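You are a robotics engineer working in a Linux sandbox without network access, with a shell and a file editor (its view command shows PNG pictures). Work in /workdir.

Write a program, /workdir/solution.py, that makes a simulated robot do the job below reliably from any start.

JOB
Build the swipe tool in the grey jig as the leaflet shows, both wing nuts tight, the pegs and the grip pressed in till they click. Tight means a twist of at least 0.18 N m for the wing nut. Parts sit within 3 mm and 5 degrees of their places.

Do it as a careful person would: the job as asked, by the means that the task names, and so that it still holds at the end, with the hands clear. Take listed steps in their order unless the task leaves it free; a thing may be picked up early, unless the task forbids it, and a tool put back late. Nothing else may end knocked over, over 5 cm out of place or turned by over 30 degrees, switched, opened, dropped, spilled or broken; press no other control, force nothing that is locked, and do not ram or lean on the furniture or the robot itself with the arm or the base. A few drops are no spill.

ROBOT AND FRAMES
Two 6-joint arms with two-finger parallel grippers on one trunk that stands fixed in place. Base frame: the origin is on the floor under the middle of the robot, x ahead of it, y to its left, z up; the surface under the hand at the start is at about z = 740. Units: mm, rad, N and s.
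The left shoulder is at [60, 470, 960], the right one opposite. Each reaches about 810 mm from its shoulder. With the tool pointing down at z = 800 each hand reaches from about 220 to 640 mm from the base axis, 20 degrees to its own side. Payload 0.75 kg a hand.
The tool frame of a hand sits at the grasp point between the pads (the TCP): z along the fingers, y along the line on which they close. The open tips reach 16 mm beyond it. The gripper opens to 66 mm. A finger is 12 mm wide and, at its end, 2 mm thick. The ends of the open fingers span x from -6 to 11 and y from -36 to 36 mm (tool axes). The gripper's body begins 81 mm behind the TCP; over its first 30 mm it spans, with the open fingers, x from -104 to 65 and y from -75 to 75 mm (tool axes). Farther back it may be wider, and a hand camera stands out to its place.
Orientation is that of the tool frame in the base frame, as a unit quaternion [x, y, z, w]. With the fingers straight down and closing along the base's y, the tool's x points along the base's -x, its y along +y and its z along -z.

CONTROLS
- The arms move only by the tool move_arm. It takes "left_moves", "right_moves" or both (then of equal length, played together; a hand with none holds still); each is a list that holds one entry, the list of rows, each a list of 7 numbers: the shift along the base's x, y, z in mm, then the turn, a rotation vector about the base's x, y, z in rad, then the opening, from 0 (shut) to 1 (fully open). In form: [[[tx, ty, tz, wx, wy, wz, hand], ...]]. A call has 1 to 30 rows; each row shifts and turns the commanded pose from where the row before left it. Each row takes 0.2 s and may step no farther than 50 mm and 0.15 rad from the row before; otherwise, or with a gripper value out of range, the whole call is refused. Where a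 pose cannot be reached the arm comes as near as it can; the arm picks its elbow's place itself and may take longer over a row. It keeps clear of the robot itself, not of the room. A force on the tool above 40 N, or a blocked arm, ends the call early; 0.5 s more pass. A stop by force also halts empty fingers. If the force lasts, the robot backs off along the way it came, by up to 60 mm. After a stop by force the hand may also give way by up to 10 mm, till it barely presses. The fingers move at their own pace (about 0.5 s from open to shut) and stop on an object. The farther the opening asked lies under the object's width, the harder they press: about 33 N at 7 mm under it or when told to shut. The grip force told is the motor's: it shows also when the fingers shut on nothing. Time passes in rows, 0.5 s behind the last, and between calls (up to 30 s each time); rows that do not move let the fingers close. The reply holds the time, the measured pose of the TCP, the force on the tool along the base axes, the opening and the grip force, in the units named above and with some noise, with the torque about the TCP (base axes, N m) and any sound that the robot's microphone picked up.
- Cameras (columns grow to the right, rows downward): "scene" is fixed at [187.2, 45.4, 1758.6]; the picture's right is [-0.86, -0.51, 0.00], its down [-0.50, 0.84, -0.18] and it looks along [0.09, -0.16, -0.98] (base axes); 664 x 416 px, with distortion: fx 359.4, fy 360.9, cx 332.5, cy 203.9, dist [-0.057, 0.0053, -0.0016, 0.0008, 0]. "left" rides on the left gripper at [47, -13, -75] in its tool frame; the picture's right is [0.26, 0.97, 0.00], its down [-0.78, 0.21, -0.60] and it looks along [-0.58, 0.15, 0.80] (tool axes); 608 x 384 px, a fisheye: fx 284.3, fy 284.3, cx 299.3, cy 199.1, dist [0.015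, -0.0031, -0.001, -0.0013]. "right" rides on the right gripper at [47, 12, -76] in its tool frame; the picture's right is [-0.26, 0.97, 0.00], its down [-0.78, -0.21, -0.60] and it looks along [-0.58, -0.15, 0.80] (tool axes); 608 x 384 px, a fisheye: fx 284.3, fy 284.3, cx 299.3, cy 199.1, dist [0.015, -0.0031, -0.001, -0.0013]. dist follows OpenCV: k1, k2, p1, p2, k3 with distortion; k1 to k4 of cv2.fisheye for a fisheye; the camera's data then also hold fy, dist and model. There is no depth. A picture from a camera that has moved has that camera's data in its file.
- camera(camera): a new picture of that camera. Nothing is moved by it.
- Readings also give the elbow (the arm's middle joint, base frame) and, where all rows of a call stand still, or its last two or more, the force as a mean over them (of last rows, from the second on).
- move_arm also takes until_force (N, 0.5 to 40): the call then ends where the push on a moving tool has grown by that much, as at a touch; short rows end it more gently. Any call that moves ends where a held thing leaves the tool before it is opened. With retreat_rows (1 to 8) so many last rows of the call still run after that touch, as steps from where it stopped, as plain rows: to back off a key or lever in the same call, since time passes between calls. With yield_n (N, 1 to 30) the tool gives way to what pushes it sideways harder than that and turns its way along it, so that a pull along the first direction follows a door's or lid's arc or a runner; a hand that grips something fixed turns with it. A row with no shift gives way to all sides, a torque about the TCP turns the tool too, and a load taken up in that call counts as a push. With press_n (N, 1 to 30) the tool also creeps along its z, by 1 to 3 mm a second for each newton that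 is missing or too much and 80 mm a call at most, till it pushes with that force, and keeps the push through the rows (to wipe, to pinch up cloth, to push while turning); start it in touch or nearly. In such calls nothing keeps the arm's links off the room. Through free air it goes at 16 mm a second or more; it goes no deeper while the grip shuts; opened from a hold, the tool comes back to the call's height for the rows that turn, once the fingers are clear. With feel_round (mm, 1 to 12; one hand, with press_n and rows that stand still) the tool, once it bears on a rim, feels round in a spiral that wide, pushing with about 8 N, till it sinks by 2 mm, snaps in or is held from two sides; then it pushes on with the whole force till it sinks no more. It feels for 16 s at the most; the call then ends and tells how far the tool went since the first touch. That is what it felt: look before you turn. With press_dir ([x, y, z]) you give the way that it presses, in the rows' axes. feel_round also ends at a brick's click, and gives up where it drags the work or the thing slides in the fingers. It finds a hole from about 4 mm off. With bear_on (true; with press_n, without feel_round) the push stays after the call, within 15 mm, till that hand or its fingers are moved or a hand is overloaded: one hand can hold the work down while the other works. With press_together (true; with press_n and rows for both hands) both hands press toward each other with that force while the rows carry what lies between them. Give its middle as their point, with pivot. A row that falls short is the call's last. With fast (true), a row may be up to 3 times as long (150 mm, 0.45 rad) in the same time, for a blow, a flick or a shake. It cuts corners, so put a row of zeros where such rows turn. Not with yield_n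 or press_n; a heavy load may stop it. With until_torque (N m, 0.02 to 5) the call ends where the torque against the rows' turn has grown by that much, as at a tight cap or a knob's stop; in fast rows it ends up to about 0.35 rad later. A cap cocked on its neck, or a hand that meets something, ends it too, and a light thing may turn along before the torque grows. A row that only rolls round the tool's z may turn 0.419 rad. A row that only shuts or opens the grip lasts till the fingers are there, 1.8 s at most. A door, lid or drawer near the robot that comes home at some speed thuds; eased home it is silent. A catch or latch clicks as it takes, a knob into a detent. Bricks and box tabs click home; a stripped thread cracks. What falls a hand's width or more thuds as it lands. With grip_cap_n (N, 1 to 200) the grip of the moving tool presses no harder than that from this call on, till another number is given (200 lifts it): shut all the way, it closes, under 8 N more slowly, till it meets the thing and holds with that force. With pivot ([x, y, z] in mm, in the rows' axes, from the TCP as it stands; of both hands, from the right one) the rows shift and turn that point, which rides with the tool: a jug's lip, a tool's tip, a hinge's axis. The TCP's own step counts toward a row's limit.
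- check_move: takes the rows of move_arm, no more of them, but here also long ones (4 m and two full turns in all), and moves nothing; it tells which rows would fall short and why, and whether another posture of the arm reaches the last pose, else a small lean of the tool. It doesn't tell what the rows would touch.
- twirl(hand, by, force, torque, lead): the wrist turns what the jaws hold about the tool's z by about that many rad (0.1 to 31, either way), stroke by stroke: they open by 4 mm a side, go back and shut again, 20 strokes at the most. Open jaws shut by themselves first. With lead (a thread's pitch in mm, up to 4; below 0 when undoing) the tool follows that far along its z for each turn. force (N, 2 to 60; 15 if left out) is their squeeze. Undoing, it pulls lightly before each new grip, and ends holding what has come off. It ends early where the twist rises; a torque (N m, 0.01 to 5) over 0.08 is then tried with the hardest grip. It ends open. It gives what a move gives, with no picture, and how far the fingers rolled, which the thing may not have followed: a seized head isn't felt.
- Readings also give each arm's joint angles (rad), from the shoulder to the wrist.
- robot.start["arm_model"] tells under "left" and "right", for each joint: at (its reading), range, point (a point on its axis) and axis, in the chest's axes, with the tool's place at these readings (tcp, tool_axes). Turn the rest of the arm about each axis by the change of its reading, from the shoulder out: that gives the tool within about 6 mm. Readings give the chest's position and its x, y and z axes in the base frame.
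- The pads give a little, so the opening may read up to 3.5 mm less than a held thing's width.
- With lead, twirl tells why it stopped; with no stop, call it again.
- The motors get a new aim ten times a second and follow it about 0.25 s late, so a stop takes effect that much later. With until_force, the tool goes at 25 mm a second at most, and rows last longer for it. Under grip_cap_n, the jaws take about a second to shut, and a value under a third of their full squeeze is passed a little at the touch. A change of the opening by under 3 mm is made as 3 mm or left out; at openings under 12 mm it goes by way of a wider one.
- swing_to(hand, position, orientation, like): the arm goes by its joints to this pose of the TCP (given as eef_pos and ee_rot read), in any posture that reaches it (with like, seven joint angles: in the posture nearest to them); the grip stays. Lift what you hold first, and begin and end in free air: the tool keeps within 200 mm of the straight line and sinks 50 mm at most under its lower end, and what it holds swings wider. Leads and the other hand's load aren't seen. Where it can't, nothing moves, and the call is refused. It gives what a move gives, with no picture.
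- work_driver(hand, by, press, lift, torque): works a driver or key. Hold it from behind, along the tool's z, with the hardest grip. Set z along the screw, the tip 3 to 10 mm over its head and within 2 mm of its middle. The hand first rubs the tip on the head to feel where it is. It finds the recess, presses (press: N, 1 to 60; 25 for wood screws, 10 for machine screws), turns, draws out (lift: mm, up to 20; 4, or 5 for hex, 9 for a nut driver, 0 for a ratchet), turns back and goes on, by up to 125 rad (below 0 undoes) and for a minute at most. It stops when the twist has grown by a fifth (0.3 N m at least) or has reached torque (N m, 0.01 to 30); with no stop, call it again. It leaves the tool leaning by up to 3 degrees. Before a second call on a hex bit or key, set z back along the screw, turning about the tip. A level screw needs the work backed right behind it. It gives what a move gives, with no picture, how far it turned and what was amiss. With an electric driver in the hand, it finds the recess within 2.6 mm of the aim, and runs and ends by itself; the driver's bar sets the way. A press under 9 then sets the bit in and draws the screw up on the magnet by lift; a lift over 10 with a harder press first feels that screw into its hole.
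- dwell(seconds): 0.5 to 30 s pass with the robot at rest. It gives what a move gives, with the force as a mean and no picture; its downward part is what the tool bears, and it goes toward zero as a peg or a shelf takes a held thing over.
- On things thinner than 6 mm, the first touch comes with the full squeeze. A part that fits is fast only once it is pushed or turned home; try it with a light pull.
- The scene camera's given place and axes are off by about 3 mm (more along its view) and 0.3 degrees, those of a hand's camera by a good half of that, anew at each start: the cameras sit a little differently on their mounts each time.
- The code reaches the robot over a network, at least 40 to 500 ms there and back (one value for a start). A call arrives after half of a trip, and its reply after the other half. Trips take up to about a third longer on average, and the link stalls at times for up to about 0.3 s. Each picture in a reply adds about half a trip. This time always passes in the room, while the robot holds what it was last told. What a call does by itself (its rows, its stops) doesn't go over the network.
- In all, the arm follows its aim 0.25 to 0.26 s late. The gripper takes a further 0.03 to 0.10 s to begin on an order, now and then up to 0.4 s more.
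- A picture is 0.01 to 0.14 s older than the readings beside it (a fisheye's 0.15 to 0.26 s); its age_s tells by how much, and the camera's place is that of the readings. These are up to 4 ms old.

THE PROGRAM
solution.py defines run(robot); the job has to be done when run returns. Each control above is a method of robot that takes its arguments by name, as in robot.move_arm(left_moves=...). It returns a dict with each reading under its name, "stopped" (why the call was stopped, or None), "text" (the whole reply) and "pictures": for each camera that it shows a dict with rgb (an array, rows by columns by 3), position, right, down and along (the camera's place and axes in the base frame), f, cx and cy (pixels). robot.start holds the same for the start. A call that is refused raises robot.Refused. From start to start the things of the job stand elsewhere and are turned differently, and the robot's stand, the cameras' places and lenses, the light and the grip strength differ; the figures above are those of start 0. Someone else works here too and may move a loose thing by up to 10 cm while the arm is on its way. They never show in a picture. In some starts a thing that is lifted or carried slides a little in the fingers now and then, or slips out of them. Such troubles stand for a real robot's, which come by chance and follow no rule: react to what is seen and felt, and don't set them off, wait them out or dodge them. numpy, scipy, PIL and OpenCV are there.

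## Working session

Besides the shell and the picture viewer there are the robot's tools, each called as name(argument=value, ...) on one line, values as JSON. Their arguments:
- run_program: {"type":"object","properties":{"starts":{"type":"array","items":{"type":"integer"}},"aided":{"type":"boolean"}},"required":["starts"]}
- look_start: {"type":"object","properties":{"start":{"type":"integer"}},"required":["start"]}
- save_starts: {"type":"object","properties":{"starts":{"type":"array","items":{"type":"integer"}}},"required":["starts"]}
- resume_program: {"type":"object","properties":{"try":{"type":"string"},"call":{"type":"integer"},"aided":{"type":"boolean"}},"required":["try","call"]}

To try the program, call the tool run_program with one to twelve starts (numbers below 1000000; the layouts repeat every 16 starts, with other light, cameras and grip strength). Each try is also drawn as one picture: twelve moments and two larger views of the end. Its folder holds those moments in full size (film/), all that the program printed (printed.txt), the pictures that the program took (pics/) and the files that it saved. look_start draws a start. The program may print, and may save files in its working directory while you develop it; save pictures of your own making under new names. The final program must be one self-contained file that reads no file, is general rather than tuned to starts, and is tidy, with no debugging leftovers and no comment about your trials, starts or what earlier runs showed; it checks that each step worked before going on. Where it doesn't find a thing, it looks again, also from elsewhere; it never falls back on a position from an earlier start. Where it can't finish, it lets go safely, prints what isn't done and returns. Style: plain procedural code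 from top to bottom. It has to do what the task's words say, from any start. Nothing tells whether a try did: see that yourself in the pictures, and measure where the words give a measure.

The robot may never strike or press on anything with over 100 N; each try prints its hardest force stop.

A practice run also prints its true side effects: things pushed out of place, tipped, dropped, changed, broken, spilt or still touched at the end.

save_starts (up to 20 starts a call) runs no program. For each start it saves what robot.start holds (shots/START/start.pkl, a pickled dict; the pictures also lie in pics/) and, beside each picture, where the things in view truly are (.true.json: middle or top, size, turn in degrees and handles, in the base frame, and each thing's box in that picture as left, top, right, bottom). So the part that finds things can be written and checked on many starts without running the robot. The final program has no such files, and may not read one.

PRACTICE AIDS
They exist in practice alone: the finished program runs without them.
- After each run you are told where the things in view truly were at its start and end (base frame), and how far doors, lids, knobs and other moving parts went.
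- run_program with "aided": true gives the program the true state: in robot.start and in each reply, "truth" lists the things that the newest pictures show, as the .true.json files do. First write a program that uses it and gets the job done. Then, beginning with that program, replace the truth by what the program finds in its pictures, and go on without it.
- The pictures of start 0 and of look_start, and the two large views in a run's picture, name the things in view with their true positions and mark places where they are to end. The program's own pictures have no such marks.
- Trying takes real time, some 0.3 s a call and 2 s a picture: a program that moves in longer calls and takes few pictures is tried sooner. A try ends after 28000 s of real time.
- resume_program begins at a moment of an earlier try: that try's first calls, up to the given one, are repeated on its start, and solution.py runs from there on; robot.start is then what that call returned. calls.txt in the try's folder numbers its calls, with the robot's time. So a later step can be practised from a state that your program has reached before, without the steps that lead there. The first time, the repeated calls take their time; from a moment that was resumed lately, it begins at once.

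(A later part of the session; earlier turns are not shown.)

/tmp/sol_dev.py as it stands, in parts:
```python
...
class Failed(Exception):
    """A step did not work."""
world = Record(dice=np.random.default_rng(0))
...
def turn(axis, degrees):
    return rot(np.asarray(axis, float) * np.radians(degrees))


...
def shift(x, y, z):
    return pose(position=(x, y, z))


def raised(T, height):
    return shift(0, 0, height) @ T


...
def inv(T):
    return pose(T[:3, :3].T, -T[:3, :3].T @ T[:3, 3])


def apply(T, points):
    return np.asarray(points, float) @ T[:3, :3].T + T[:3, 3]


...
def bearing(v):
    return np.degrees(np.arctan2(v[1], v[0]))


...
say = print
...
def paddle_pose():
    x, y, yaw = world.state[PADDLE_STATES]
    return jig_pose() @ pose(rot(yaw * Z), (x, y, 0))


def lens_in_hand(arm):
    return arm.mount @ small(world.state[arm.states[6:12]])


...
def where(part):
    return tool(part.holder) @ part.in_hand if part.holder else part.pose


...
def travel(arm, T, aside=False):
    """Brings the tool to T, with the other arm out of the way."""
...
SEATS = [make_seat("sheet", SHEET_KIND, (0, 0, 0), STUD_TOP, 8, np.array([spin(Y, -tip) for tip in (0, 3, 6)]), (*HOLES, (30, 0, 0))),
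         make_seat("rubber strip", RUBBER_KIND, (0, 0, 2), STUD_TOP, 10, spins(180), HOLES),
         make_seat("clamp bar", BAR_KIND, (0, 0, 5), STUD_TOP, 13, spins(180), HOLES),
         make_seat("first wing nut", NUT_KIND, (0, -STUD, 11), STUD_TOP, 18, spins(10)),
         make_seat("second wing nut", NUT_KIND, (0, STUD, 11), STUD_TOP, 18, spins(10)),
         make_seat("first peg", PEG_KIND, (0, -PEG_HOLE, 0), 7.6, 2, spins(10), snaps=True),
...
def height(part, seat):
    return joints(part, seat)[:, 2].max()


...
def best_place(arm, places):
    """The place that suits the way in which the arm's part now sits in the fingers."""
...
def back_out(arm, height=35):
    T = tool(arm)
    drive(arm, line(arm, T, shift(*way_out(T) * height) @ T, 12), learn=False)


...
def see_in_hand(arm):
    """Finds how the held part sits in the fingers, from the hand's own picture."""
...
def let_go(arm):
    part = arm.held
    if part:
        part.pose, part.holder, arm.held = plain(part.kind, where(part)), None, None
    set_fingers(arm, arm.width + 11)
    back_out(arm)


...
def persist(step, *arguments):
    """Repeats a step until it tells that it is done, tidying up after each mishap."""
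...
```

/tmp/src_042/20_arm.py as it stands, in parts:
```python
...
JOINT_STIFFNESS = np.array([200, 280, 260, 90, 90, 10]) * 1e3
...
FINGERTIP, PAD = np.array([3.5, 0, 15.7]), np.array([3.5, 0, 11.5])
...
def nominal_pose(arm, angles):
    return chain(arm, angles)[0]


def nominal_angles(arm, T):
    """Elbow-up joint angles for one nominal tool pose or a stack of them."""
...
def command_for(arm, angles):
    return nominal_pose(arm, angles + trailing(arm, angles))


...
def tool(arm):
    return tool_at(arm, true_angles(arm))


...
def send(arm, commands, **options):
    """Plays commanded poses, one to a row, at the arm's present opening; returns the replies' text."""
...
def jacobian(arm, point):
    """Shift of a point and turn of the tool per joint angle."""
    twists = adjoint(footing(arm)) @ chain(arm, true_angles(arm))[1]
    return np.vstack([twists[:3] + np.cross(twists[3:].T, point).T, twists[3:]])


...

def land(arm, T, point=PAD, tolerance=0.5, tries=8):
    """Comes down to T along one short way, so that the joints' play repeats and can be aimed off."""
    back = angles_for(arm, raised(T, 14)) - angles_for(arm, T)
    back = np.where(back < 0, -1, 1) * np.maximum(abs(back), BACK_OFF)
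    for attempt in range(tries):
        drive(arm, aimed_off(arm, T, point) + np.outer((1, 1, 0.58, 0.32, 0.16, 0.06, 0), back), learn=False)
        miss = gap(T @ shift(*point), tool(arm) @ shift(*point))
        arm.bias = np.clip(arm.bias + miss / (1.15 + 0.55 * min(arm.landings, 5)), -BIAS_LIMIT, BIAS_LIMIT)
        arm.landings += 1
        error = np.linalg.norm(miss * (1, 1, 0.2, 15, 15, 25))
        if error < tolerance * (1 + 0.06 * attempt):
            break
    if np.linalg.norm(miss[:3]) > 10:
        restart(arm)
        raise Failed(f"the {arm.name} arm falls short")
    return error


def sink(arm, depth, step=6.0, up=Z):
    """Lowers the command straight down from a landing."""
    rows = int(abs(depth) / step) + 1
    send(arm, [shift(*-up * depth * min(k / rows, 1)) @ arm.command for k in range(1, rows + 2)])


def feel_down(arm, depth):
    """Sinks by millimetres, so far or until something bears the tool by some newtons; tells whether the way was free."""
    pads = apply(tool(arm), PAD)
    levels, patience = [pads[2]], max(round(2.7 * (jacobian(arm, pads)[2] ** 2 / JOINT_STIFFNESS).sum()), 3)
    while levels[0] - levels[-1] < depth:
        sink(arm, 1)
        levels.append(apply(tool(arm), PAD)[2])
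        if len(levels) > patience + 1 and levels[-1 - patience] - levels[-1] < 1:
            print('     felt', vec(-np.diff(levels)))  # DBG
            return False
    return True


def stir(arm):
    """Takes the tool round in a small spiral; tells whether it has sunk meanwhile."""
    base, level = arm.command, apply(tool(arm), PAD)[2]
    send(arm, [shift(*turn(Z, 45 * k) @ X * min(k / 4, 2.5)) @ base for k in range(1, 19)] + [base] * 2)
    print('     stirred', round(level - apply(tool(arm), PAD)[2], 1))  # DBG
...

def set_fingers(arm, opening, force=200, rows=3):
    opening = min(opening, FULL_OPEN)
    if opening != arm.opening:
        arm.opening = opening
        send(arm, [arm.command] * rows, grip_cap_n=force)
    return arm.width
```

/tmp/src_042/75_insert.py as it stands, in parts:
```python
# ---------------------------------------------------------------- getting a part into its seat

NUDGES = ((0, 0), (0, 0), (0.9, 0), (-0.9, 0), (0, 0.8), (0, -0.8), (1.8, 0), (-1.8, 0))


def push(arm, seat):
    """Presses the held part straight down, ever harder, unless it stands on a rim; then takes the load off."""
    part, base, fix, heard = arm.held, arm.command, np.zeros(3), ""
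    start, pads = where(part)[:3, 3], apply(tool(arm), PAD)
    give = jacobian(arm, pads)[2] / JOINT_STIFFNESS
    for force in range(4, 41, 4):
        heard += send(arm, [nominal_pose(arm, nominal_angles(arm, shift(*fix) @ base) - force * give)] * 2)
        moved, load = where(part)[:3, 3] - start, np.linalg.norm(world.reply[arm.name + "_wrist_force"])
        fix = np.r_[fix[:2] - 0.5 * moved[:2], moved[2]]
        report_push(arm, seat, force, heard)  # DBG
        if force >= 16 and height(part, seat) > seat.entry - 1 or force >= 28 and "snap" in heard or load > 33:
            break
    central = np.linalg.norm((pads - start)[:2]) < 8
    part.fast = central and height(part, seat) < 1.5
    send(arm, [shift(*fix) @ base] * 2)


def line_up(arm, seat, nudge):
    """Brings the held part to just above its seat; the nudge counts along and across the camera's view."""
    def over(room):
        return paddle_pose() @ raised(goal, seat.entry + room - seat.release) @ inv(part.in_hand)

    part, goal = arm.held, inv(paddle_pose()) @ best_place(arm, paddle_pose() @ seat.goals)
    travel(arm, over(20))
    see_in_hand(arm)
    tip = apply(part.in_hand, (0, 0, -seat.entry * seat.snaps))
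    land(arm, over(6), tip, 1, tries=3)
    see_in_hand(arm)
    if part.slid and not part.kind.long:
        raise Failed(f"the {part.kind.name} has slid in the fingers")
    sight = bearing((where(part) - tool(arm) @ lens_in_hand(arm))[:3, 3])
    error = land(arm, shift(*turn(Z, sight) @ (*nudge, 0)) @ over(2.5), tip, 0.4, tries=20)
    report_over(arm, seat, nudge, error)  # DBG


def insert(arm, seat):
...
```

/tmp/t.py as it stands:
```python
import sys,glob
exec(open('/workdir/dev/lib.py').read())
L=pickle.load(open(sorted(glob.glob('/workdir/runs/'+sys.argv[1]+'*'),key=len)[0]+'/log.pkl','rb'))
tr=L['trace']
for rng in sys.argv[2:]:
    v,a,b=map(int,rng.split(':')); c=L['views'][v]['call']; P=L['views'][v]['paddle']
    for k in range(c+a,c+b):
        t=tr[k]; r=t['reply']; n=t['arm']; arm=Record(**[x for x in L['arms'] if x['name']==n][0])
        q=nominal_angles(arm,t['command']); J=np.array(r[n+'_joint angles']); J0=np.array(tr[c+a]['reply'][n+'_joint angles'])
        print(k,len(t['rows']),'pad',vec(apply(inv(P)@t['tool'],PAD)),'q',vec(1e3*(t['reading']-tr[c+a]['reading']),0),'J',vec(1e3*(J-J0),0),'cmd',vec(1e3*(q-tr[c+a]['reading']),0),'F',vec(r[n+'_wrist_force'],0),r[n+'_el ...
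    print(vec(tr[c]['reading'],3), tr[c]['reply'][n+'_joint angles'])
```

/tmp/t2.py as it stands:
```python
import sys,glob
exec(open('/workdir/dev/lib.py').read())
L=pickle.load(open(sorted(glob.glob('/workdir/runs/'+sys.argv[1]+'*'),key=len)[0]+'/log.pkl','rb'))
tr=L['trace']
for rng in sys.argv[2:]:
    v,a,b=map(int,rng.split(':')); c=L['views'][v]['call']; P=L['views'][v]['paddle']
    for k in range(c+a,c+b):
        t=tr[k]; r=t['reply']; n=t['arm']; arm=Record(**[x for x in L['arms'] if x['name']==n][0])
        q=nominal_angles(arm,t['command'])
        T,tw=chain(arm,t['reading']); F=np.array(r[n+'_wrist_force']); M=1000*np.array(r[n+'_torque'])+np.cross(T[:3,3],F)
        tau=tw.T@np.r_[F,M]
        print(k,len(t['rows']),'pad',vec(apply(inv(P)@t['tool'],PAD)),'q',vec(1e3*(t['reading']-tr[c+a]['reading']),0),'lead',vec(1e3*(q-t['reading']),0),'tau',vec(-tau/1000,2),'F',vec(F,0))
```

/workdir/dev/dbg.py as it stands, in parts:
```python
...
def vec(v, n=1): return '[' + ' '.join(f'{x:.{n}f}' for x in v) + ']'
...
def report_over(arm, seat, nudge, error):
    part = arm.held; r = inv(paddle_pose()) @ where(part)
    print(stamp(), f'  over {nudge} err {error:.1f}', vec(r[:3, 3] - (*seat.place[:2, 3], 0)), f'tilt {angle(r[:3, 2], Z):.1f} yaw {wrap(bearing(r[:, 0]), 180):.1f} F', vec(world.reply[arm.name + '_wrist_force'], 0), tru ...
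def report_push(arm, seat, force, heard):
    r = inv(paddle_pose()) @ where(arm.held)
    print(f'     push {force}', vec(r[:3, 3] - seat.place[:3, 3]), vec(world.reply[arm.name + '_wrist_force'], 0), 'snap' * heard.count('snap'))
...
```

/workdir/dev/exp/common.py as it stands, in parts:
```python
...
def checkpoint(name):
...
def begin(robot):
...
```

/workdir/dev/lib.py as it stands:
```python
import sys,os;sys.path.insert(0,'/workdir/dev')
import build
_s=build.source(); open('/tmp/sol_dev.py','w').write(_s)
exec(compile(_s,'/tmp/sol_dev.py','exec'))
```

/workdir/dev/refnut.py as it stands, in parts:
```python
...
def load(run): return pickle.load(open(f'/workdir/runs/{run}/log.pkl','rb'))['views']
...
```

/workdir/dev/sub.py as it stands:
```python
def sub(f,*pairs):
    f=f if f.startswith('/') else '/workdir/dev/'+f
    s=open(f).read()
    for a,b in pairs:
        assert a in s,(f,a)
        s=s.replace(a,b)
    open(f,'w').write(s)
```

```bash
cd /workdir/runs && grep -n -A60 '== second peg' 042_start98/debug.txt | grep -v checkpoint | head -90 | cut -c1-170
```

```text
319:#1519 v212 == second peg [-129 -342 -14] loose  
320-#1519 v212 plan r cost 5.2  lean 31>60 at [0 0 14] final
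321-#1523 v213   hover share 0.82 match 0.28  [0.1 0.4 -0.3 0.0 0.1 0.3] true[-1 0 0] tilt 90
322-   at grasp [ 1.74 -0.06  0.67  0.08 -0.7  -0.06]
323-   width 12.5 of 14
324-#1531 v214   hand 0.76 0.37 2.6  [0.6 0.0 0.3 -0.0 -0.7 0.1]  true[-1 0 0] tilt 90
325-#1533 v215   hand 0.86 0.27 2.0  [0.5 -0.1 0.7 0.0 -1.0 -0.0] cal true[-1 0 -0] tilt 0
326-#1536 v216   hand 0.92 0.32 2.3  [0.7 0.0 -0.1 -0.0 -0.9 0.0] cal true[0 0 0] tilt 1
327-#1540 v216   over (0, 0) err 0.3 [0.1 -0.3 9.9] tilt 0.1 yaw 10.1 F [-9 -12 6] true[0 -0 0] tilt 1
328-     felt [-0.1 1.7 -0.1 1.5 -0.1 0.1 0.1 0.0 0.0 -0.2 -0.0]
329-     stirred 2.1
330-     push 4 [3.6 1.3 4.8] [9 11 4] 
331-     push 8 [3.6 1.3 4.5] [6 8 10] 
332-     push 12 [3.2 1.5 3.4] [-1 -1 16] 
333-     push 16 [3.0 1.6 3.0] [0 0 18] 
334-     push 20 [3.1 1.5 2.6] [11 13 17] 
335-     push 24 [3.0 1.5 2.6] [9 12 17] 
336-     push 28 [1.8 1.2 0.6] [13 15 18] 
337-     push 32 [0.9 1.1 -0.6] [10 10 20] 
338-     push 36 [0.7 1.0 -0.9] [14 12 20] 
339-     push 40 [0.5 0.9 -0.9] [11 8 22] 
340-#1564 v217   hand 0.46 0.03 0.2  [-0.4 -0.2 -0.4 0.0 -0.2 -0.1]  true[-1 0 1] tilt 8
341-#1564 v217   over down err 0.0 [2.6 0.1 7.5] tilt 0.5 yaw 10.5 F [-21 -25 6] true[-1 0 1] tilt 8
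342-Trying again: stopped in row 3 (right hand): the force on the tool passed its limit at 40 N (the readings are from after the stop).
343-     felt [-0.0 -0.2 0.0 -0.0 0.3]
344-   put [ 2.25  3.18  2.78 -0.1  -0.81  0.54]
346-#1588 v220 locate peg r [-98 -59 12] n 3 belief 0.86 (0.13 1.6 0.56) moved [-1 -1 -2] tilt 7 true[1 -1 9] tilt 8
347-#1594 v223 locate peg r [-98 -59 12] n 6 belief 0.68 (0.10 1.8 0.49) moved [-1 -1 -1] tilt 7 true[-40 20 11] tilt 5
348-#1618 v235 locate peg r [-161 -97 -2] n 3 belief 0.46 (0.07 1.2 0.36) moved [-3 4 6] tilt 172 true[-38 38 1] tilt 6
349-   restart in drive [9.2 -15.6 -2.8 -0.2 -0.3 -2.5]
350-   restart in drive [-8.9 9.0 3.0 -1.4 1.1 3.1]
351-#1624 v238 locate peg r [-87 -124 -1] n 3 belief 0.28 (0.05 0.9 0.28) moved [4 5 -4] tilt 119 true[27 44 20] tilt 9
352-#1630 v241 locate peg r [165 -115 -5] n 3 belief 0.30 (0.07 1.2 0.29) moved [-2 -2 3] tilt 119 true[-218 45 17] tilt 9
353-#1636 v244 locate peg r [-2 -99 -2] n 3 belief 0.36 (0.09 1.3 0.32) moved [2 -0 2] tilt 95 true[-54 26 16] tilt 9
354-#1642 v247 locate peg r [-134 -180 -13] n 3 belief 0.39 (0.11 1.8 0.33) moved [8 -13 -1] tilt 74 true[-47 8 14] tilt 8
355-#1705 v277 locate peg r [-174 -187 -5] n 3 belief 1.41 (0.22 2.9 0.63) moved [1 -0 5] tilt 7 true[-1 -1 3] tilt 8
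356:#1705 v277 == second peg [-173 -187 -1] loose  
357-#1705 v277 plan r cost 1.2  lean 33>40 at [0 0 14] final
358-#1710 v278   hover share 0.67 match 0.22 MOVED [-0.8 -4.0 0.0 -0.4 0.1 7.4] true[-0 2 3] tilt 8
359-   at grasp [ 1.83 -3.26  0.99 -0.58 -0.64 -0.67]
360-   width 12.5 of 14
361-#1718 v279   hand 0.48 0.17 1.2  [0.6 -0.3 0.2 0.1 -0.2 -0.1]  true[-1 3 2] tilt 9
362-#1720 v280   hand 0.47 0.15 1.1 SLID [1.6 -1.0 4.6 0.5 -27.0 -0.3]  true[-2 -1 6] tilt 20
363-Trying again: stopped in row 7 (right hand): the held thing left the tool.
365-#1732 v283 locate peg r [-46 27 51] n 3 belief 0.00 (0.00 0.0 0.20) moved [1 4 -6] tilt 119 true[-57 -63 -24] tilt 13
366-#1758 v295 locate peg r [-5 -123 -16] n 3 belief 0.20 (0.05 0.8 0.24) moved [2 -1 2] tilt 93 true[-104 91 36] tilt 13
367-#1765 v298 locate peg r [22 -123 -15] n 3 belief 0.44 (0.07 1.0 0.35) moved [-7 0 3] tilt 116 true[-118 86 32] tilt 13
368-   restart in drive [-5.3 -7.8 1.1 -1.2 2.2 0.1]
369-   restart in drive [4.1 5.4 17.2 -0.5 3.0 0.1]
370-#1771 v301 locate peg r [-154 1 4] n 3 belief 0.26 (0.08 1.4 0.27) moved [4 0 -2] tilt 130 true[65 3 15] tilt 15
371-#1778 v304 locate peg l [-162 111 2] n 3 belief 0.53 (0.06 1.1 0.39) moved [-5 2 -1] tilt 101 true[18 21 9] tilt 2
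372-#1785 v307 locate peg r [-181 -16 -8] n 3 belief 0.37 (0.09 1.4 0.32) moved [4 6 -5] tilt 99 true[103 -1 24] tilt 9
373-#1847 v337 locate peg r [-73 -8 13] n 3 belief 0.84 (0.13 2.3 0.49) moved [0 -0 -0] tilt 172 true[-15 -8 -5] tilt 8
374-#1853 v340 locate peg r [-73 -8 13] n 6 belief 0.42 (0.08 1.9 0.34) moved [1 0 -1] tilt 172 true[-15 -8 -4] tilt 8
375-#1859 v343 locate peg r [-180 -12 -11] n 3 belief 0.23 (0.08 1.4 0.25) moved [2 3 -1] tilt 92 true[86 -4 23] tilt 8
376-#1866 v346 locate peg r [-90 35 7] n 3 belief 0.34 (0.08 1.3 0.31) moved [7 -2 -8] tilt 84 true[35 -41 11] tilt 7
377-#1872 v349 locate peg r [-85 12 13] n 3 belief 0.27 (0.07 1.1 0.28) moved [-7 10 -8] tilt 136 true[45 -35 4] tilt 7
378-#1878 v352 locate peg r [169 -125 -5] n 3 belief 0.51 (0.10 1.6 0.38) moved [6 -6 4] tilt 89 true[-223 117 12] tilt 7
379-Trying again: a peg is nowhere to be seen.
381-#1943 v382 locate peg r [-47 -11 13] n 3 belief 1.38 (0.21 2.6 0.62) moved [2 5 1] tilt 5 true[-0 0 -0] tilt 7
382-#1949 v385 locate peg r [-47 -11 13] n 6 belief 1.67 (0.25 4.5 0.72) moved [2 5 1] tilt 7 true[-1 0 0] tilt 7
383:#1949 v385 == second peg [-45 -7 14] loose  
384-#1949 v385 plan r cost 1.6  lean 47>40 at [0 0 14] final
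385-#1953 v386   hover share 0.80 match 0.28  [0.0 0.0 -0.1 0.3 -0.1 0.1] true[-1 0 0] tilt 7
386-   at grasp [ 0.65  0.31  3.41  0.07 -0.81 -0.04]
387-   width 12.3 of 14
388-#1959 v387   hand 0.62 0.18 1.3  [0.9 -0.3 -0.6 0.3 1.3 -0.3]  true[-1 0 1] tilt 6
389-#1961 v388   hand 0.96 0.33 2.4  [0.8 -0.3 -0.3 0.2 0.7 -0.2]  true[-1 -1 -0] tilt 1
390-#1965 v389   hand 0.78 0.17 1.3  [0.6 -0.0 -0.4 0.1 0.9 -0.1]  true[-0 -0 0] tilt 2
391-#1974 v389   over (0, 0) err 0.5 [0.2 0.2 12.2] tilt 0.2 yaw 30.0 F [-12 -13 10] true[-0 0 1] tilt 5
392-     felt [0.1 -0.2 0.2 0.0 0.0 0.2 0.0 -0.0]
393-     stirred 1.1
394-     felt [-0.0 -0.0 -0.0 0.1 -0.0 0.0 0.1 0.2]
395-#1992 v390   hand 0.71 0.16 1.2  [0.1 -0.1 0.0 0.2 0.0 -0.1]  true[-1 -0 1] tilt 6
396-#1992 v390   over down err 0.0 [5.4 6.0 10.4] tilt 2.4 yaw 30.1 F [-8 -9 16] true[-1 -0 1] tilt 6
397-#1995 v391   hand 0.69 0.20 1.4  [0.0 -0.2 0.0 0.2 -0.3 -0.2]  true[-1 1 -0] tilt 3
398-#1999 v392   hand 0.71 0.24 1.7  [-0.0 -0.2 0.3 0.1 -0.5 -0.1]  true[-1 1 1] tilt 4
399-#2016 v392   over (0, 0) err 0.5 [-0.0 -0.4 11.6] tilt 0.3 yaw 30.0 F [-10 -9 10] true[-1 -0 1] tilt 3
400-     felt [-0.2 0.0 0.1 0.1 0.0 -0.0 -0.0 0.4]
401-     stirred 0.6
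402-#2026 v393   hand 0.49 0.12 0.9  [-0.2 -0.2 0.0 0.1 -0.3 -0.1]  true[-1 0 0] tilt 4
403-#2026 v393   over down err 0.0 [4.7 4.6 10.9] tilt 1.5 yaw 30.2 F [12 12 8] true[-1 0 0] tilt 4
404-#2029 v394   hand 0.73 0.13 0.9  [-0.2 -0.2 0.0 0.1 -0.4 -0.1]  true[-1 1 0] tilt 3
405-#2032 v395   hand 0.52 0.11 0.8  [-0.0 -0.2 0.5 0.1 -0.7 -0.1]  true[-1 1 1] tilt 3
406-#2045 v395   over (0.9, 0) err 0.6 [0.4 0.4 11.9] tilt 0.2 yaw 30.1 F [-11 -13 10] true[-1 0 1] tilt 2
407-     felt [0.2 -0.1 -0.0 0.3 -0.2 0.0 0.1 -0.0]
408-     stirred 1.2
409-     felt [-0.0 -0.0 -0.0 -0.0 0.3 0.0 -0.0 0.0]
410-#2063 v396   hand 0.51 0.08 0.5  [-0.1 -0.2 -0.2 0.2 0.2 -0.2]  true[-1 0 0] tilt 4
411-#2063 v396   over down err 0.0 [4.4 5.3 10.6] tilt 0.8 yaw 30.1 F [-9 -9 14] true[-1 0 0] tilt 4
```

```bash
cd /workdir/runs && for d in 042_start97 042_start100 036_start88; do echo == $d; grep -A100 '== first peg' $d/debug.txt | grep 'push\|over\|plan\|felt\|==' | grep -v 'checkpoint\|hover' | head -48| cut -c1-130 | awk '/push/{printf "%s", " |" $2 " " $3 $4","$5; if ($NF ~ /snap/) printf "!"; next} {print ""; printf "%s", $0}'; echo; done
```

```text
== 042_start97

#1174 v192 == first peg [-22 -247 -14] loose  
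#1174 v192 plan r cost 6.9  lean 6>5 at [0 0 14] stage [-100 -62 -2]
     felt [1.3 1.1 0.5 0.1 0.0 -0.0]
#1204 v197 == first peg [-99 -66 -2] loose  
#1212 v200 plan r cost 2.6  lean 30>60 at [0 0 14] final
#1227 v204   over (0, 0) err 0.2 [-0.1 -0.2 10.0] tilt 0.2 yaw 80.0 F [-9 -6 6] true[0 -1 -0] tilt 0 |4 [0.91.2,5.3] |8 [0.71.1,3.6] |12 [0.40.6,-0.3]! |16 [0.51.0,-0.4]! |20 [0.61.0,-0.5]!
#1241 v205   over down err 0.0 [-0.1 0.3 -1.4] tilt 11.9 yaw 78.7 F [-7 -7 8] true[0 -1 2] tilt 0
#1241 v205   over release err 0.0 [-0.1 0.3 -1.4] tilt 11.9 yaw 78.7 F [-7 -7 8] true[0 -1 2] tilt 0
#1250 v208 == first peg [0 -82 11] engaged h -0.2 fast
#1256 v211 == second peg [-48 -341 -15] loose  
#1256 v211 plan r cost 7.8  lean 4>5 at [0 0 14] stage [-100 -62 -2]
     felt [0.4 2.1 0.0 -0.0 -0.0 -0.0]
#1286 v216 == second peg [-103 -62 -2] loose  
#1286 v216 plan l cost 2.9  lean 30>60 at [0 0 14] final
#1304 v220   over (0, 0) err 0.2 [-0.2 0.1 9.8] tilt 0.0 yaw 89.9 F [-8 4 6] true[-1 1 0] tilt 0 |4 [0.3-1.3,5.9] |8 [0.5-1.2,4.9] |12 [0.5-1.2,3.3] |16 [0.4-1.3,-0.7]! |20 [0.6-1.4,-0.9]! |24 [0.7-1.3,-1.1]!
#1317 v221   over down err 0.0 [-0.1 3.6 -1.9] tilt 12.1 yaw 89.6 F [-6 4 6] true[0 -2 2] tilt 0
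#1317 v221   over release err 0.0 [-0.1 3.6 -1.9] tilt 12.1 yaw 89.6 F [-6 4 6] true[0 -2 2] tilt 0
#1326 v224 == second peg [-0 82 11] engaged h -0.1 fast
#1334 v227 == grip [79 -278 -7] loose  
#1334 v227 plan r cost 3.9  lean 50>50 at [3 -0 10] final
#1354 v231   over (0, 0) err 0.3 [0.2 0.1 10.1] tilt 0.2 yaw -0.2 F [-6 -19 6] true[-0 -0 1] tilt 1 |4 [-0.40.1,2.4] |8 [-0.10.1,0.9] |12 [0.20.2,0.7] |16 [0.20.2,0.6] |20 [0.30.2,-0.3]! |24 [0.40.1,-0.5]! |28 [0.40.1,-0.5]!
#1368 v232   over down err 0.0 [0.2 0.6 -0.1] tilt 0.6 yaw 0.6 F [-5 -12 1] true[-0 0 0] tilt 0
#1368 v232   over release err 0.0 [0.2 0.6 -0.1] tilt 0.6 yaw 0.6 F [-5 -12 1] true[-0 0 0] tilt 0
#1378 v235 == grip [-90 0 7] engaged h 0.4 fast
#1386 v238 == first peg [-0 -82 11] engaged h -0.3 fast
#1393 v241 == second peg [0 82 11] engaged h -0.1 fast
== 042_start100

#1255 v205 == first peg [73 -194 -14] loose  
#1255 v205 plan r cost 7.5  lean 1>0 at [0 0 14] stage [-70 -62 -2]
     felt [2.5 0.3 0.2 0.1]
#1281 v210 == first peg [-71 -63 -2] loose  
#1281 v210 plan r cost 3.2  lean 31>60 at [0 0 14] final
#1302 v214   over (0, 0) err 0.3 [0.1 0.3 10.4] tilt 0.2 yaw 60.0 F [-6 -3 5] true[-1 -0 1] tilt 1 |4 [1.31.2,5.2] |8 [1.61.1,4.1] |12 [1.10.8,3.2] |16 [1.21.1,-0.6]! |20 [1.11.1,-0.9]! |24 [1.01.0,-1.1]! |28 [1.11.1,-1.0]!
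#1318 v215   over down err 0.0 [1.4 2.2 -0.7] tilt 1.9 yaw 60.0 F [-8 -3 8] true[-2 -1 1] tilt 1
#1318 v215   over release err 0.0 [1.4 2.2 -0.7] tilt 1.9 yaw 60.0 F [-8 -3 8] true[-2 -1 1] tilt 1
#1327 v218 == first peg [-0 -82 11] engaged h 0.1 fast
#1333 v221 == second peg [79 -235 -14] loose  
#1333 v221 plan r cost 3.2  lean 30>60 at [0 0 14] final
     felt [0.2 1.2 0.0 0.0 -0.2]
#1367 v226 == second peg [-65 -59 -2] loose  
#1367 v226 plan r cost 6.4  lean 4>5 at [0 0 14] stage [-100 62 -2]
     felt [2.8 1.2 0.2 0.1 -0.0 -0.0]
#1397 v231 == second peg [-101 60 -2] loose  
#1406 v234 plan l cost 3.2  lean 31>60 at [0 0 14] final
#1432 v238   over (0, 0) err 0.5 [-0.2 -0.4 9.7] tilt 0.2 yaw -20.0 F [-7 11 7] true[-1 1 0] tilt 0 |4 [1.0-0.8,5.6] |8 [1.2-0.8,4.1] |12 [1.2-0.4,1.7] |16 [1.5-0.3,-0.0]! |20 [1.7-0.2,-0.0]! |24 [1.8-0.3,-0.1]!
#1447 v239   over down err 0.0 [-2.5 0.1 -2.9] tilt 11.9 yaw -19.1 F [-8 9 8] true[2 -0 3] tilt 0
#1447 v239   over release err 0.0 [-2.5 0.1 -2.9] tilt 11.9 yaw -19.1 F [-8 9 8] true[2 -0 3] tilt 0
#1456 v242 == second peg [1 82 11] engaged h -0.2 fast
#1463 v245 == grip [-207 -287 -6] loose  
#1463 v245 plan r cost 0.9  lean 1>0 at [0 0 7] final
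#1483 v249   over (0, 0) err 0.4 [0.3 0.2 9.9] tilt 0.1 yaw 0.1 F [-3 -4 3] true[-0 0 0] tilt 1 |4 [-1.4-0.4,1.2] |8 [-1.00.1,0.7] |12 [-0.70.3,-0.8]! |16 [-0.50.6,-0.9]! |20 [-0.40.7,-1.0]! |24 [-0.30.8,-1.2]!
#1496 v250   over down err 0.0 [0.0 1.0 -0.3] tilt 0.5 yaw -0.1 F [-11 -11 9] true[0 0 0] tilt 0
#1496 v250   over release err 0.0 [0.0 1.0 -0.3] tilt 0.5 yaw -0.1 F [-11 -11 9] true[0 0 0] tilt 0
#1505 v253 == grip [-90 0 7] engaged h 0.2 fast
#1511 v256 == first peg [-0 -82 11] engaged h 0.1 fast
#1517 v259 == second peg [-0 82 11] engaged h -0.1 fast
== 036_start88

#1100 v173 == first peg [30 -319 -14] loose  
#1100 v173 plan r cost 7.3  lean 0>0 at [0 0 14] stage [-69 -62 -2]
     felt [1.9 0.5 -0.0 0.0]
#1127 v178 == first peg [-70 -59 -2] loose  
#1127 v178 plan r cost 3.0  lean 30>60 at [0 0 14] final
#1148 v182   over (0, 0) err 0.4 [-0.4 0.0 10.3] tilt 0.1 yaw -80.0 F [-7 -2 4] true[-1 -1 1] tilt 1
     felt [0.1 0.1 1.8 0.4 0.1 0.8 0.3 -0.0 0.6] |4 [1.20.8,5.3] |8 [0.90.8,4.2] |12 [0.90.7,0.1]! |16 [1.10.7,0.0]!
#1163 v183   over down err 0.0 [0.8 0.8 0.0] tilt 0.3 yaw -80.2 F [-5 -5 10] true[0 -0 -0] tilt 1
#1163 v183   over release err 0.0 [0.8 0.8 0.0] tilt 0.3 yaw -80.2 F [-5 -5 10] true[0 -0 -0] tilt 1
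#1172 v186 == first peg [0 -82 11] engaged h -0.2 fast
#1178 v189 == second peg [-185 -259 -14] loose  
#1178 v189 plan r cost 5.3  lean 30>60 at [0 0 14] final
#1202 v193   over (0, 0) err 0.5 [0.2 -0.4 9.3] tilt 0.1 yaw -0.3 F [-9 -14 5] true[0 1 1] tilt 4
     felt [1.4 0.8 0.1 -0.0] |4 [1.90.9,6.9] |8 [2.01.1,6.9] |12 [2.10.9,7.0] |16 [2.20.8,7.1]
#1212 v194   over down err 0.0 [2.5 1.0 7.1] tilt 2.5 yaw 0.3 F [4 8 2] true[-1 0 1] tilt 4
#1226 v196   over (0, 0) err 0.3 [0.0 0.2 8.9] tilt 0.2 yaw -0.0 F [-8 -14 5] true[-0 -0 0] tilt 1
     felt [0.6 0.3 0.8 0.1 0.2 0.3] |4 [0.80.2,6.1] |8 [0.90.3,4.4] |12 [0.80.4,3.2] |16 [1.10.4,0.1]! |20 [1.40.4,-0.0]!
#1239 v197   over down err 0.0 [1.4 0.3 -0.0] tilt 1.1 yaw 0.3 F [-11 -16 11] true[-1 -0 0] tilt 0
#1239 v197   over release err 0.0 [1.4 0.3 -0.0] tilt 1.1 yaw 0.3 F [-11 -16 11] true[-1 -0 0] tilt 0
#1248 v200 == second peg [0 82 11] engaged h -0.5 fast
#1262 v206 == grip [62 64 -8] loose  
#1270 v209 plan l cost 18.0 loose lean 40>50 at [22 2 10] stage [-70 -62 6]
     felt [-0.0 -0.0 0.1 0.1]
#1301 v213 == grip [-59 -71 4] loose  
#1301 v213 plan r cost 14.3 loose lean 0>0 at [0 -3 3] stage [-70 -62 5]
     felt [0.9 0.2 0.6 0.1]
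#1327 v217 == grip [-69 -63 4] loose  
#1327 v217 plan r cost 5.5  lean 36>0 at [0 0 10] final
#1346 v221   over (0, 0) err 0.3 [-0.2 0.2 10.8] tilt 0.2 yaw 0.0 F [2 2 4] true[-0 0 0] tilt 1 |4 [-0.8-0.5,3.5] |8 [-0.7-0.5,0.9] |12 [-0.3-0.3,0.7] |16 [-0.1-0.4,-0.2]! |20 [-0.1-0.5,-0.2]! |24 [-0.0-0.5,-0.2]!
```

```bash
cd /workdir/dev && python3 /tmp/t2.py 042_start98 216:-1:30 | cut -c1-90,125-200; python3 /tmp/t.py 042_start98 216:0:0
```

```text
1318 8 pad [-0.1 81.2 26.9] q [0 0 0 0 0 0] lead [5 -11 -7 -8 -4 5] tau [-0.19 1.66 0.64 0
1319 8 pad [1.1 81.4 24.5] q [0 13 -17 4 7 -1] lead [6 -10 -4 -10 -7 5] tau [0.13 1.74 1.4
1320 8 pad [-0.7 82.3 20.3] q [3 21 -25 17 9 -20] lead [4 -16 2 -21 -9 21] tau [1.75 2.32 6]
1321 8 pad [-0.8 79.3 21.6] q [2 11 -7 4 12 -2] lead [5 -8 -14 -11 -13 8] tau [1.55 1.71 -6]
1322 8 pad [0.0 81.6 21.8] q [1 16 -16 7 4 -8] lead [6 -11 -8 -12 -6 11] tau [1.89 1.79 -1
1323 2 pad [0.0 81.7 21.9] q [1 16 -17 8 4 -8] lead [6 -9 -8 -15 -7 14] tau [1.32 1.03 -1.
1324 2 pad [0.0 82.2 20.2] q [1 22 -23 8 5 -8] lead [5 -12 -3 -17 -8 16] tau [1.20 1.45 -1]
1325 2 pad [0.2 82.3 20.3] q [1 21 -22 7 3 -6] lead [6 -9 -5 -17 -6 17] tau [0.58 2.69 0.4
1326 2 pad [0.2 82.3 18.8] q [1 24 -23 4 1 -4] lead [6 -10 -6 -16 -4 17] tau [1.59 2.10 -0]
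1327 2 pad [0.4 82.4 19.0] q [1 25 -25 2 3 -2] lead [6 -9 -4 -15 -7 16] tau [1.64 2.96 0.2
1328 2 pad [0.5 82.5 18.9] q [2 27 -26 -2 4 -1] lead [5 -8 -4 -13 -8 17] tau [1.66 2.99 -0
1329 2 pad [1.1 83.3 18.8] q [1 31 -35 3 5 -5] lead [5 -11 4 -20 -9 24] tau [1.63 3.60 -0.
1330 2 pad [1.2 83.5 18.8] q [2 32 -36 -2 5 -5] lead [5 -9 3 -17 -10 26] tau [1.00 4.42 0.]
1331 2 pad [1.1 83.8 18.7] q [2 33 -36 -6 5 2] lead [4 -8 2 -14 -10 21] tau [0.30 4.34 1.7
1332 2 pad [1.0 84.1 18.9] q [3 34 -38 -6 6 -2] lead [3 -6 3 -16 -12 26] tau [-0.80 3.79 1
1333 2 pad [1.1 84.1 19.0] q [3 34 -37 -10 7 2] lead [3 -4 1 -14 -13 24] tau [0.12 5.31 1.
1334 20 pad [3.5 83.3 16.9] q [-0 43 -43 -25 2 15] lead [7 -13 7 2 -8 11] tau [-1.15 3.46 
1335 2 pad [3.3 83.1 16.7] q [-0 43 -44 -19 3 15] lead [7 -2 14 0 -9 11] tau [-0.84 5.34 4
1336 2 pad [3.4 83.2 16.4] q [-2 41 -39 -23 -4 20] lead [8 10 14 9 -3 6] tau [-1.02 8.48 6
1337 2 pad [2.9 83.3 15.3] q [-1 43 -40 -24 -2 19] lead [7 19 20 15 -5 6] tau [0.44 11.26 
1338 2 pad [2.8 83.5 14.9] q [-1 43 -39 -23 -5 20] lead [7 33 22 18 -3 6] tau [-0.14 13.19
1339 2 pad [2.8 83.3 14.5] q [-1 41 -30 -42 -10 41] lead [7 46 18 43 1 -16] tau [-1.15 15.17]
1340 2 pad [2.7 83.3 14.5] q [-1 41 -30 -43 -10 42] lead [6 58 21 50 -0 -19] tau [-1.90 1417]
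1341 2 pad [1.6 83.0 12.5] q [-2 39 -21 -42 -16 44] lead [6 72 17 55 5 -23] tau [-1.34 16. 18]
1342 2 pad [0.6 83.0 11.3] q [-2 34 -7 -57 -26 45] lead [5 94 -1 77 14 -27] tau [-0.15 16.20]
1343 2 pad [0.4 82.9 11.0] q [-3 30 4 -69 -35 55] lead [5 116 -18 100 23 -45] tau [0.10 18 20]
1344 2 pad [0.3 82.9 11.0] q [-3 30 3 -68 -34 51] lead [2 133 -24 112 21 -53] tau [0.45 1822]
1345 4 pad [2.1 82.2 18.3] q [-3 28 -27 -1 -6 -5] lead [-1 41 -69 8 -3 -10] tau [2.63 -1.4-25 6]
1346 3 pad [0.2 81.4 16.0] q [-3 22 -10 -9 -13 -2] lead [-0 -79 -0 40 16 -44] tau [2.00 0.-10 4]
1347 4 pad [-268.9 523.1 208.0] q [-967 -1398 1232 1214 685 -1725] lead [1 -8 -8 -2 1 5] t0.03] F [-0 0 -1]
1348 4 pad [0.3 81.5 16.3] q [-2 23 -12 -6 -11 -3] lead [-0 -26 -6 -2 -2 1] tau [0.99 0.59 3]Traceback (most recent call last):
  File "/tmp/t.py", line 11, in <module>
    print(vec(tr[c]['reading'],3), tr[c]['reply'][n+'_joint angles'])
                                                  ^
NameError: name 'n' is not defined
```

```bash
cd /workdir/dev && cat > /tmp/t4.py <<'E'
import sys,glob
exec(open('/workdir/dev/lib.py').read())
for r in ['035_start64','036_start88','036_start82','042_start97','042_start100','042_start98','035_start72']:
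    try: L=pickle.load(open('/workdir/runs/'+r+'/log.pkl','rb'))
    except Exception as e: print(r,e); continue
    J=inv(L['jig']); last=None; out=[]
    for k,v in enumerate(L['views']):
        if v['tag']!=last and k>20:
            P=J@v['paddle']; out.append(f"{v['tag'][:9]}:{P[0,3]:.1f},{P[1,3]:.1f},{bearing(P[:,0]):.1f}"); last=v['tag']
    print(r,' '.join(out), 'END', L['state'][52:55])
    del L
E
python3 /tmp/t4.py
```

```text
035_start64 survey:-0.1,0.0,-0.0 sheet:0.0,-0.1,-0.0 rubber st:-0.3,-0.1,0.0 clamp bar:-0.5,-0.3,0.0 first win:-0.5,0.1,-0.0 second wi:0.0,-0.2,-0.3 first peg:-0.3,-0.5,-0.2 second pe:0.0,0.0,0.0 grip:0.0,0.2,0.0 END [-0.21 -0.13  0.  ]
036_start88 survey:-0.1,-0.0,0.0 sheet:-0.1,-0.0,0.0 rubber st:-0.3,-0.3,0.0 clamp bar:-0.4,0.2,-0.1 first win:-0.5,-0.1,-0.0 second wi:-0.1,-0.2,-0.2 first peg:-0.4,-0.4,-0.1 second pe:-0.1,-0.2,0.0 grip:0.1,-0.2,0.1 END [-0.05 -0.22 -0.  ]
036_start82 survey:-0.1,-0.0,-0.0 sheet:0.0,-0.0,-0.0 rubber st:0.2,-0.1,0.0 clamp bar:0.4,-0.4,-0.0 first win:0.3,-0.4,-0.0 second wi:-0.2,0.4,-0.0 first peg:0.0,0.4,0.0 second pe:0.2,0.6,0.0 grip:0.3,0.1,0.0 END [ 0.42  0.56 -0.  ]
042_start97 survey:-0.1,0.0,0.0 sheet:-0.1,0.1,0.0 rubber st:-0.3,-0.0,0.0 clamp bar:-0.4,0.1,0.0 first win:-0.5,0.1,0.0 second wi:-0.5,0.5,0.0 first peg:-0.1,-0.2,-0.3 second pe:0.1,-0.0,-0.2 grip:0.3,0.2,-0.1 first peg:0.5,0.4,-0.0 END [ 0.43  0.43 -0.  ]
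042_start100 survey:-0.1,-0.1,-0.0 sheet:-0.0,-0.1,-0.0 rubber st:-0.2,-0.3,0.0 clamp bar:-0.1,0.0,-0.0 first win:0.1,0.1,0.0 second wi:0.2,0.1,-0.1 first peg:0.4,0.3,-0.1 second pe:0.4,0.3,-0.0 grip:0.2,0.3,0.2 first peg:0.4,0.3,0.0 END [0.41 0.35 0.  ]
042_start98 survey:-0.0,0.0,-0.0 sheet:0.0,0.0,-0.0 rubber st:-0.4,-0.1,0.0 clamp bar:-0.5,-0.3,0.0 first win:-0.1,-0.1,-0.2 second wi:-0.2,-0.1,-0.3 first peg:0.3,0.4,-0.0 second pe:0.5,0.5,-0.0 END [0.39 0.4  0.  ]
035_start72 survey:-0.0,-0.0,-0.0 sheet:-0.0,0.0,-0.0 rubber st:0.2,-0.1,0.0 clamp bar:0.2,-0.3,-0.1 first win:-0.1,-0.3,-0.0 second wi:-0.1,-0.1,-0.2 first peg:-0.6,-0.4,-0.0 END [0.29 0.56 0.  ]
```

```bash
cd /workdir/dev && cat > /tmp/ed.py <<'E'
from sub import sub
s=open('src/20_arm.py').read()
a=s.index('def feel_down'); b=s.index('def set_fingers')
s=s[:a]+'''def feel_down(arm, depth):
    """Sinks by the shoulder alone, so far or until something bears the tool by some newtons; tells whether the way
    was free. The other joints are eased first, so that their friction holds them still."""
    command = nominal_angles(arm, arm.command) - arm.way * arm.play * (1, 0, 1, 1, 1, 1)
    levels = [apply(tool(arm), PAD)[2]]
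    while levels[0] - levels[-1] < depth:
        command[1] += 0.002
        send(arm, [nominal_pose(arm, command)] * 2)
        levels.append(apply(tool(arm), PAD)[2])
        report_step(arm)  # DBG
        if len(levels) > 5 and levels[-5] - levels[-1] < 1:
            break
    report_felt()  # DBG
    return levels[0] - levels[-1] >= depth


'''+s[b:]
open('src/20_arm.py','w').write(s)
sub('src/20_arm.py',
('''def land(arm, T, point=PAD, tolerance=0.5, tries=8):
    """Comes down to T along one short way, so that the joints' play repeats and can be aimed off."""''',
'''def land(arm, T, point=PAD, tolerance=0.5, tries=8, onward=-Z):
    """Comes down to T along one short way, so that the joints' play repeats and can be aimed off.
    A miss along the way on which the tool will go onward counts for little."""'''),
('error = np.linalg.norm(miss * (1, 1, 0.2, 15, 15, 25))','error = np.linalg.norm(np.r_[miss[:3] + miss[2] * onward, miss[2:] * (0.2, 15, 15, 25)])'))
open('src/75_insert.py','w').write('''# ---------------------------------------------------------------- getting a part into its seat

NUDGES = ((0, 0), (0, 0), (0.8, 0), (-0.8, 0), (0, 0.7), (0, -0.7), (0, 0), (1.6, 0), (-1.6, 0))


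def push(arm, seat):
    """Presses the held part straight down, ever harder, unless it stands on a rim; then takes the load off.
    Tells whether the part has gone into its holes."""
    part, base, fix, heard = arm.held, arm.command, np.zeros(3), ""
    start, pads = where(part)[:3, 3], apply(tool(arm), PAD)
    give = jacobian(arm, pads)[2] / JOINT_STIFFNESS
    for force in range(4, 41, 4):
        heard += send(arm, [nominal_pose(arm, nominal_angles(arm, shift(*fix) @ base) - force * give)] * 2)
        moved, load = where(part)[:3, 3] - start, np.linalg.norm(world.reply[arm.name + "_wrist_force"])
        fix, entered = np.r_[np.clip(fix[:2] - 0.4 * moved[:2], -2, 2), moved[2]], height(part, seat) < seat.entry - 1.5
        report_push(arm, seat, force, heard)  # DBG
        if force >= 16 and not entered or force >= 28 and "snap" in heard or load > 33:
            break
    central = np.linalg.norm((pads - start)[:2]) < 8
    part.fast = central and height(part, seat) < 1.5
    arm.way = np.zeros(6)
    send(arm, [command_for(arm, arm.reading)] * 2)
    return entered


def line_up(arm, seat, nudge):
    """Brings the held part to just above its seat, on the shoulder's arc through it.
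    The nudge counts along and across the camera's view."""
    def over(room):
        return paddle_pose() @ raised(goal, seat.entry + room - seat.release) @ inv(part.in_hand)

    part, goal = arm.held, inv(paddle_pose()) @ best_place(arm, paddle_pose() @ seat.goals)
    travel(arm, over(20))
    see_in_hand(arm)
    tip = apply(part.in_hand, (0, 0, -seat.entry * seat.snaps))
    land(arm, over(6), tip, 1, tries=3)
    see_in_hand(arm)
    if part.slid and not part.kind.long:
        raise Failed(f"the {part.kind.name} has slid in the fingers")
    sight = bearing((where(part) - tool(arm) @ lens_in_hand(arm))[:3, 3])
    arc = jacobian(arm, apply(tool(arm), tip))[:3, 1]
    arc /= -arc[2]
    error = land(arm, shift(*turn(Z, sight) @ (*nudge, 0) - 2.5 * arc) @ over(0), tip, 0.4, 20, arc)
    report_over(arm, seat, nudge, error)  # DBG


def slips_on(arm, seat):
    """Lowers the held part down its studs, unless it stands on their tops."""
    part = arm.held
    if not feel_down(arm, height(part, seat) - seat.entry + 3):
        return False
    sink(arm, 2)
    see_in_hand(arm)
    report_over(arm, seat, 'down', 0)  # DBG
    if height(part, seat) > seat.entry - 3:
        return False
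    sink(arm, max(height(part, seat) - seat.release, 0) + 1)
    return True


def presses_in(arm, seat):
    feel_down(arm, height(arm.held, seat) - seat.entry + 1.5)
    return height(arm.held, seat) < seat.entry + 1.2 and push(arm, seat)


def insert(arm, seat):
    """Lowers the held part onto its studs or presses it into its holes, and lets go."""
    for nudge in NUDGES:
        line_up(arm, seat, nudge)
        if presses_in(arm, seat) if seat.snaps else slips_on(arm, seat):
            report_over(arm, seat, 'release', 0)  # DBG
            return let_go(arm)
        back_out(arm, 20)
    raise Failed(f"the {seat.name} does not go in")
''')
sub('dbg.py',('def report_push(','''STEPS = []
def report_step(arm):
    STEPS.append(vec((inv(paddle_pose()) @ where(arm.held))[:3, 3]))
def report_felt():
    print('     felt', ''.join(STEPS)); STEPS.clear()
def report_push('''))
E
PYTHONPATH=. python3 /tmp/ed.py && grep -n "stir" src/* ; python3 build.py e24 042_start106 c191
```

```text
resume 042_start106 call 191
2184 lines
```

```bash
cd /workdir/dev && cat > exp/strips.py <<'E'
@guarded
def run(robot):
    begin(robot)
    try:
        for k, seat in enumerate(SEATS[:3]):
            if not any(p.seat is seat for p in world.parts):
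                persist(fill, seat); checkpoint(f's{k}')
    except Failed as trouble:
        say('GIVEN UP', world.tag, trouble)
E
python3 build.py strips 042_start106 c191
```

```text
resume 042_start106 call 191
2186 lines
```

resume_program(try="042_start106", call=191, aided=true)

```text
start 106: the program ran to its end; ended at 909 s after 137 calls; force stops 0; side effects: none; picture: runs/043_start106/film.png
truly, at the start (base frame, mm): swipe sheet middle [449.0, 306.0, 761.0], turned 13.0 degrees; rubber strip middle [463.0, 248.0, 761.0], turned 13.0 degrees; clamp bar middle [475.0, 197.0, 763.0], turned 13.0 degrees; wing nut middle [489.0, -275.0, 747.0], turned -20.0 degrees; wing nut middle [424.0, -119.0, 749.0], turned 114.0 degrees; guide peg middle [523.0, -97.0, 747.0], turned -99.0 degrees; guide peg middle [605.0, -61.0, 747.0], turned -159.0 degrees; teal grip middle [332.0, -151.0, 751.0], turned -118.0 degrees; strip rest middle [460.0, 258.0, 750.0], turned -77.0 degrees; swipe paddle middle [478.0, 25.0, 768.0], turned -90.0 degrees; parts block middle [490.0, -190.0, 750.0], turned -90.0 degrees
truly, at the end (base frame, mm): swipe sheet middle [560.0, 26.0, 762.0], turned -90.0 degrees; rubber strip middle [544.0, 25.0, 764.0], turned -90.0 degrees; clamp bar middle [544.0, 26.0, 769.0], turned -90.0 degrees; wing nut middle [489.0, -275.0, 747.0], turned -20.0 degrees; wing nut middle [424.0, -119.0, 749.0], turned 114.0 degrees; guide peg middle [523.0, -97.0, 747.0], turned -99.0 degrees; guide peg middle [481.0, -41.0, 759.0], turned -76.0 degrees; teal grip middle [332.0, -151.0, 751.0], turned -118.0 degrees; swipe paddle middle [477.0, 25.0, 768.0], turned -90.0 degrees; parts block middle [490.0, -190.0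, 750.0], turned -90.0 degrees; strip rest middle [460.0, 258.0, 750.0], turned -77.0 degrees; leaflet middle [786.0, 22.0, 873.0], turned -96.0 degrees; teal t-shirt middle [503.0, -620.0, 770.0], its own corners (two of the hem, then the upper outer ends) [[426.0, -599.0, 742.0], [492.0, -649.0, 745.0], [491.0, -706.0, 741.0], [448.0, -531.0, 741.0]], the middle of its top edge [602.0, -645.0, 749.0], 17% lying open
```

```bash
cd /workdir/runs; grep -v 'checkpoint\|locate\|hand ' 043_start106/debug.txt | cut -c1-250
```

```text
#199 v2 == sheet [-97 281 -0] loose  
#199 v2 plan l cost 2.8  lean 45>45 at [16 1 2] final
#203 v3   hover share 0.95 match 0.34  [-0.1 -0.2 -0.2 -0.6 -0.4 0.3] true[0 -0 0] tilt 0
   at grasp [-0.44  0.23 -0.84 -0.04  0.15 -0.08]
   width 55.4 of 56.0
#224 v6   over (0, 0) err 0.3 [0.3 -0.5 26.7] tilt 0.2 yaw -0.0 F [-20 11 5] true[-1 -0 0] tilt 1
     felt [0.9 -1.0 26.0][0.6 -0.9 25.2][0.3 -0.8 24.8][-0.3 0.2 22.1][-0.4 0.3 21.6][-1.0 0.6 20.2]
#232 v7   over down err 0.0 [-0.8 1.1 17.2] tilt 1.5 yaw 0.1 F [-14 8 5] true[-1 -0 0] tilt 2
#233 v7   over release err 0.0 [-0.9 1.1 8.6] tilt 1.7 yaw -0.1 F [-16 9 6] true[-0 -0 -0] tilt 2
#242 v10 == sheet [15 1 1] engaged h 5.5 
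#248 v13 == rubber strip [-82 223 0] loose  
#248 v13 plan l cost 1.5  lean 35>35 at [0 0 2] final
#253 v14   hover share 0.86 match 0.36  [-0.6 -0.3 0.3 -0.0 -0.2 0.2] true[0 0 -0] tilt 0
   at grasp [-1.07 -0.12 -1.28  0.09 -0.   -0.3 ]
   width 19.1 of 20.0
#265 v17   over (0, 0) err 0.3 [0.5 -0.3 26.2] tilt 0.1 yaw -0.2 F [5 -3 4] true[-1 -0 -1] tilt 1
     felt [0.3 -0.2 25.7][0.4 -0.2 25.3][-0.5 0.9 21.2]
#270 v18   over down err 0.0 [-0.6 0.5 20.4] tilt 0.8 yaw -0.1 F [-16 11 4] true[-1 0 -1] tilt 2
#271 v18   over release err 0.0 [-0.8 0.8 10.5] tilt 0.8 yaw -0.1 F [-10 7 6] true[-0 -0 -0] tilt 2
#280 v21 == rubber strip [-0 -0 3] engaged h 2.1 
#286 v24 == clamp bar [-69 171 2] loose  
#286 v24 plan l cost 1.5  lean 35>35 at [-0 1 2] final
#292 v25   hover share 0.89 match 0.38  [-0.1 -0.1 -0.2 -0.3 -0.2 -0.2] true[-0 1 1] tilt 0
   at grasp [-0.43  0.02 -0.58 -0.23  0.   -0.03]
   width 20.9 of 22.0
#308 v28   over (0, 0) err 0.3 [0.6 -0.1 27.2] tilt 0.2 yaw -0.1 F [-3 1 3] true[-1 1 1] tilt 2
     felt [-0.5 -0.0 24.4][-0.5 -0.0 24.2][-1.2 -0.0 23.3][-1.3 0.1 22.8][-1.2 0.2 22.7][-1.4 0.4 21.6][-1.2 0.5 20.6]
#317 v29   over down err 0.0 [-0.9 0.6 18.2] tilt 0.2 yaw -0.0 F [-1 1 4] true[-0 0 2] tilt 1
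#318 v29   over release err 0.0 [-1.1 0.6 11.1] tilt 0.3 yaw 0.0 F [-18 11 4] true[0 -0 2] tilt 1
#328 v32 == clamp bar [-1 0 8] engaged h 4.7 
```

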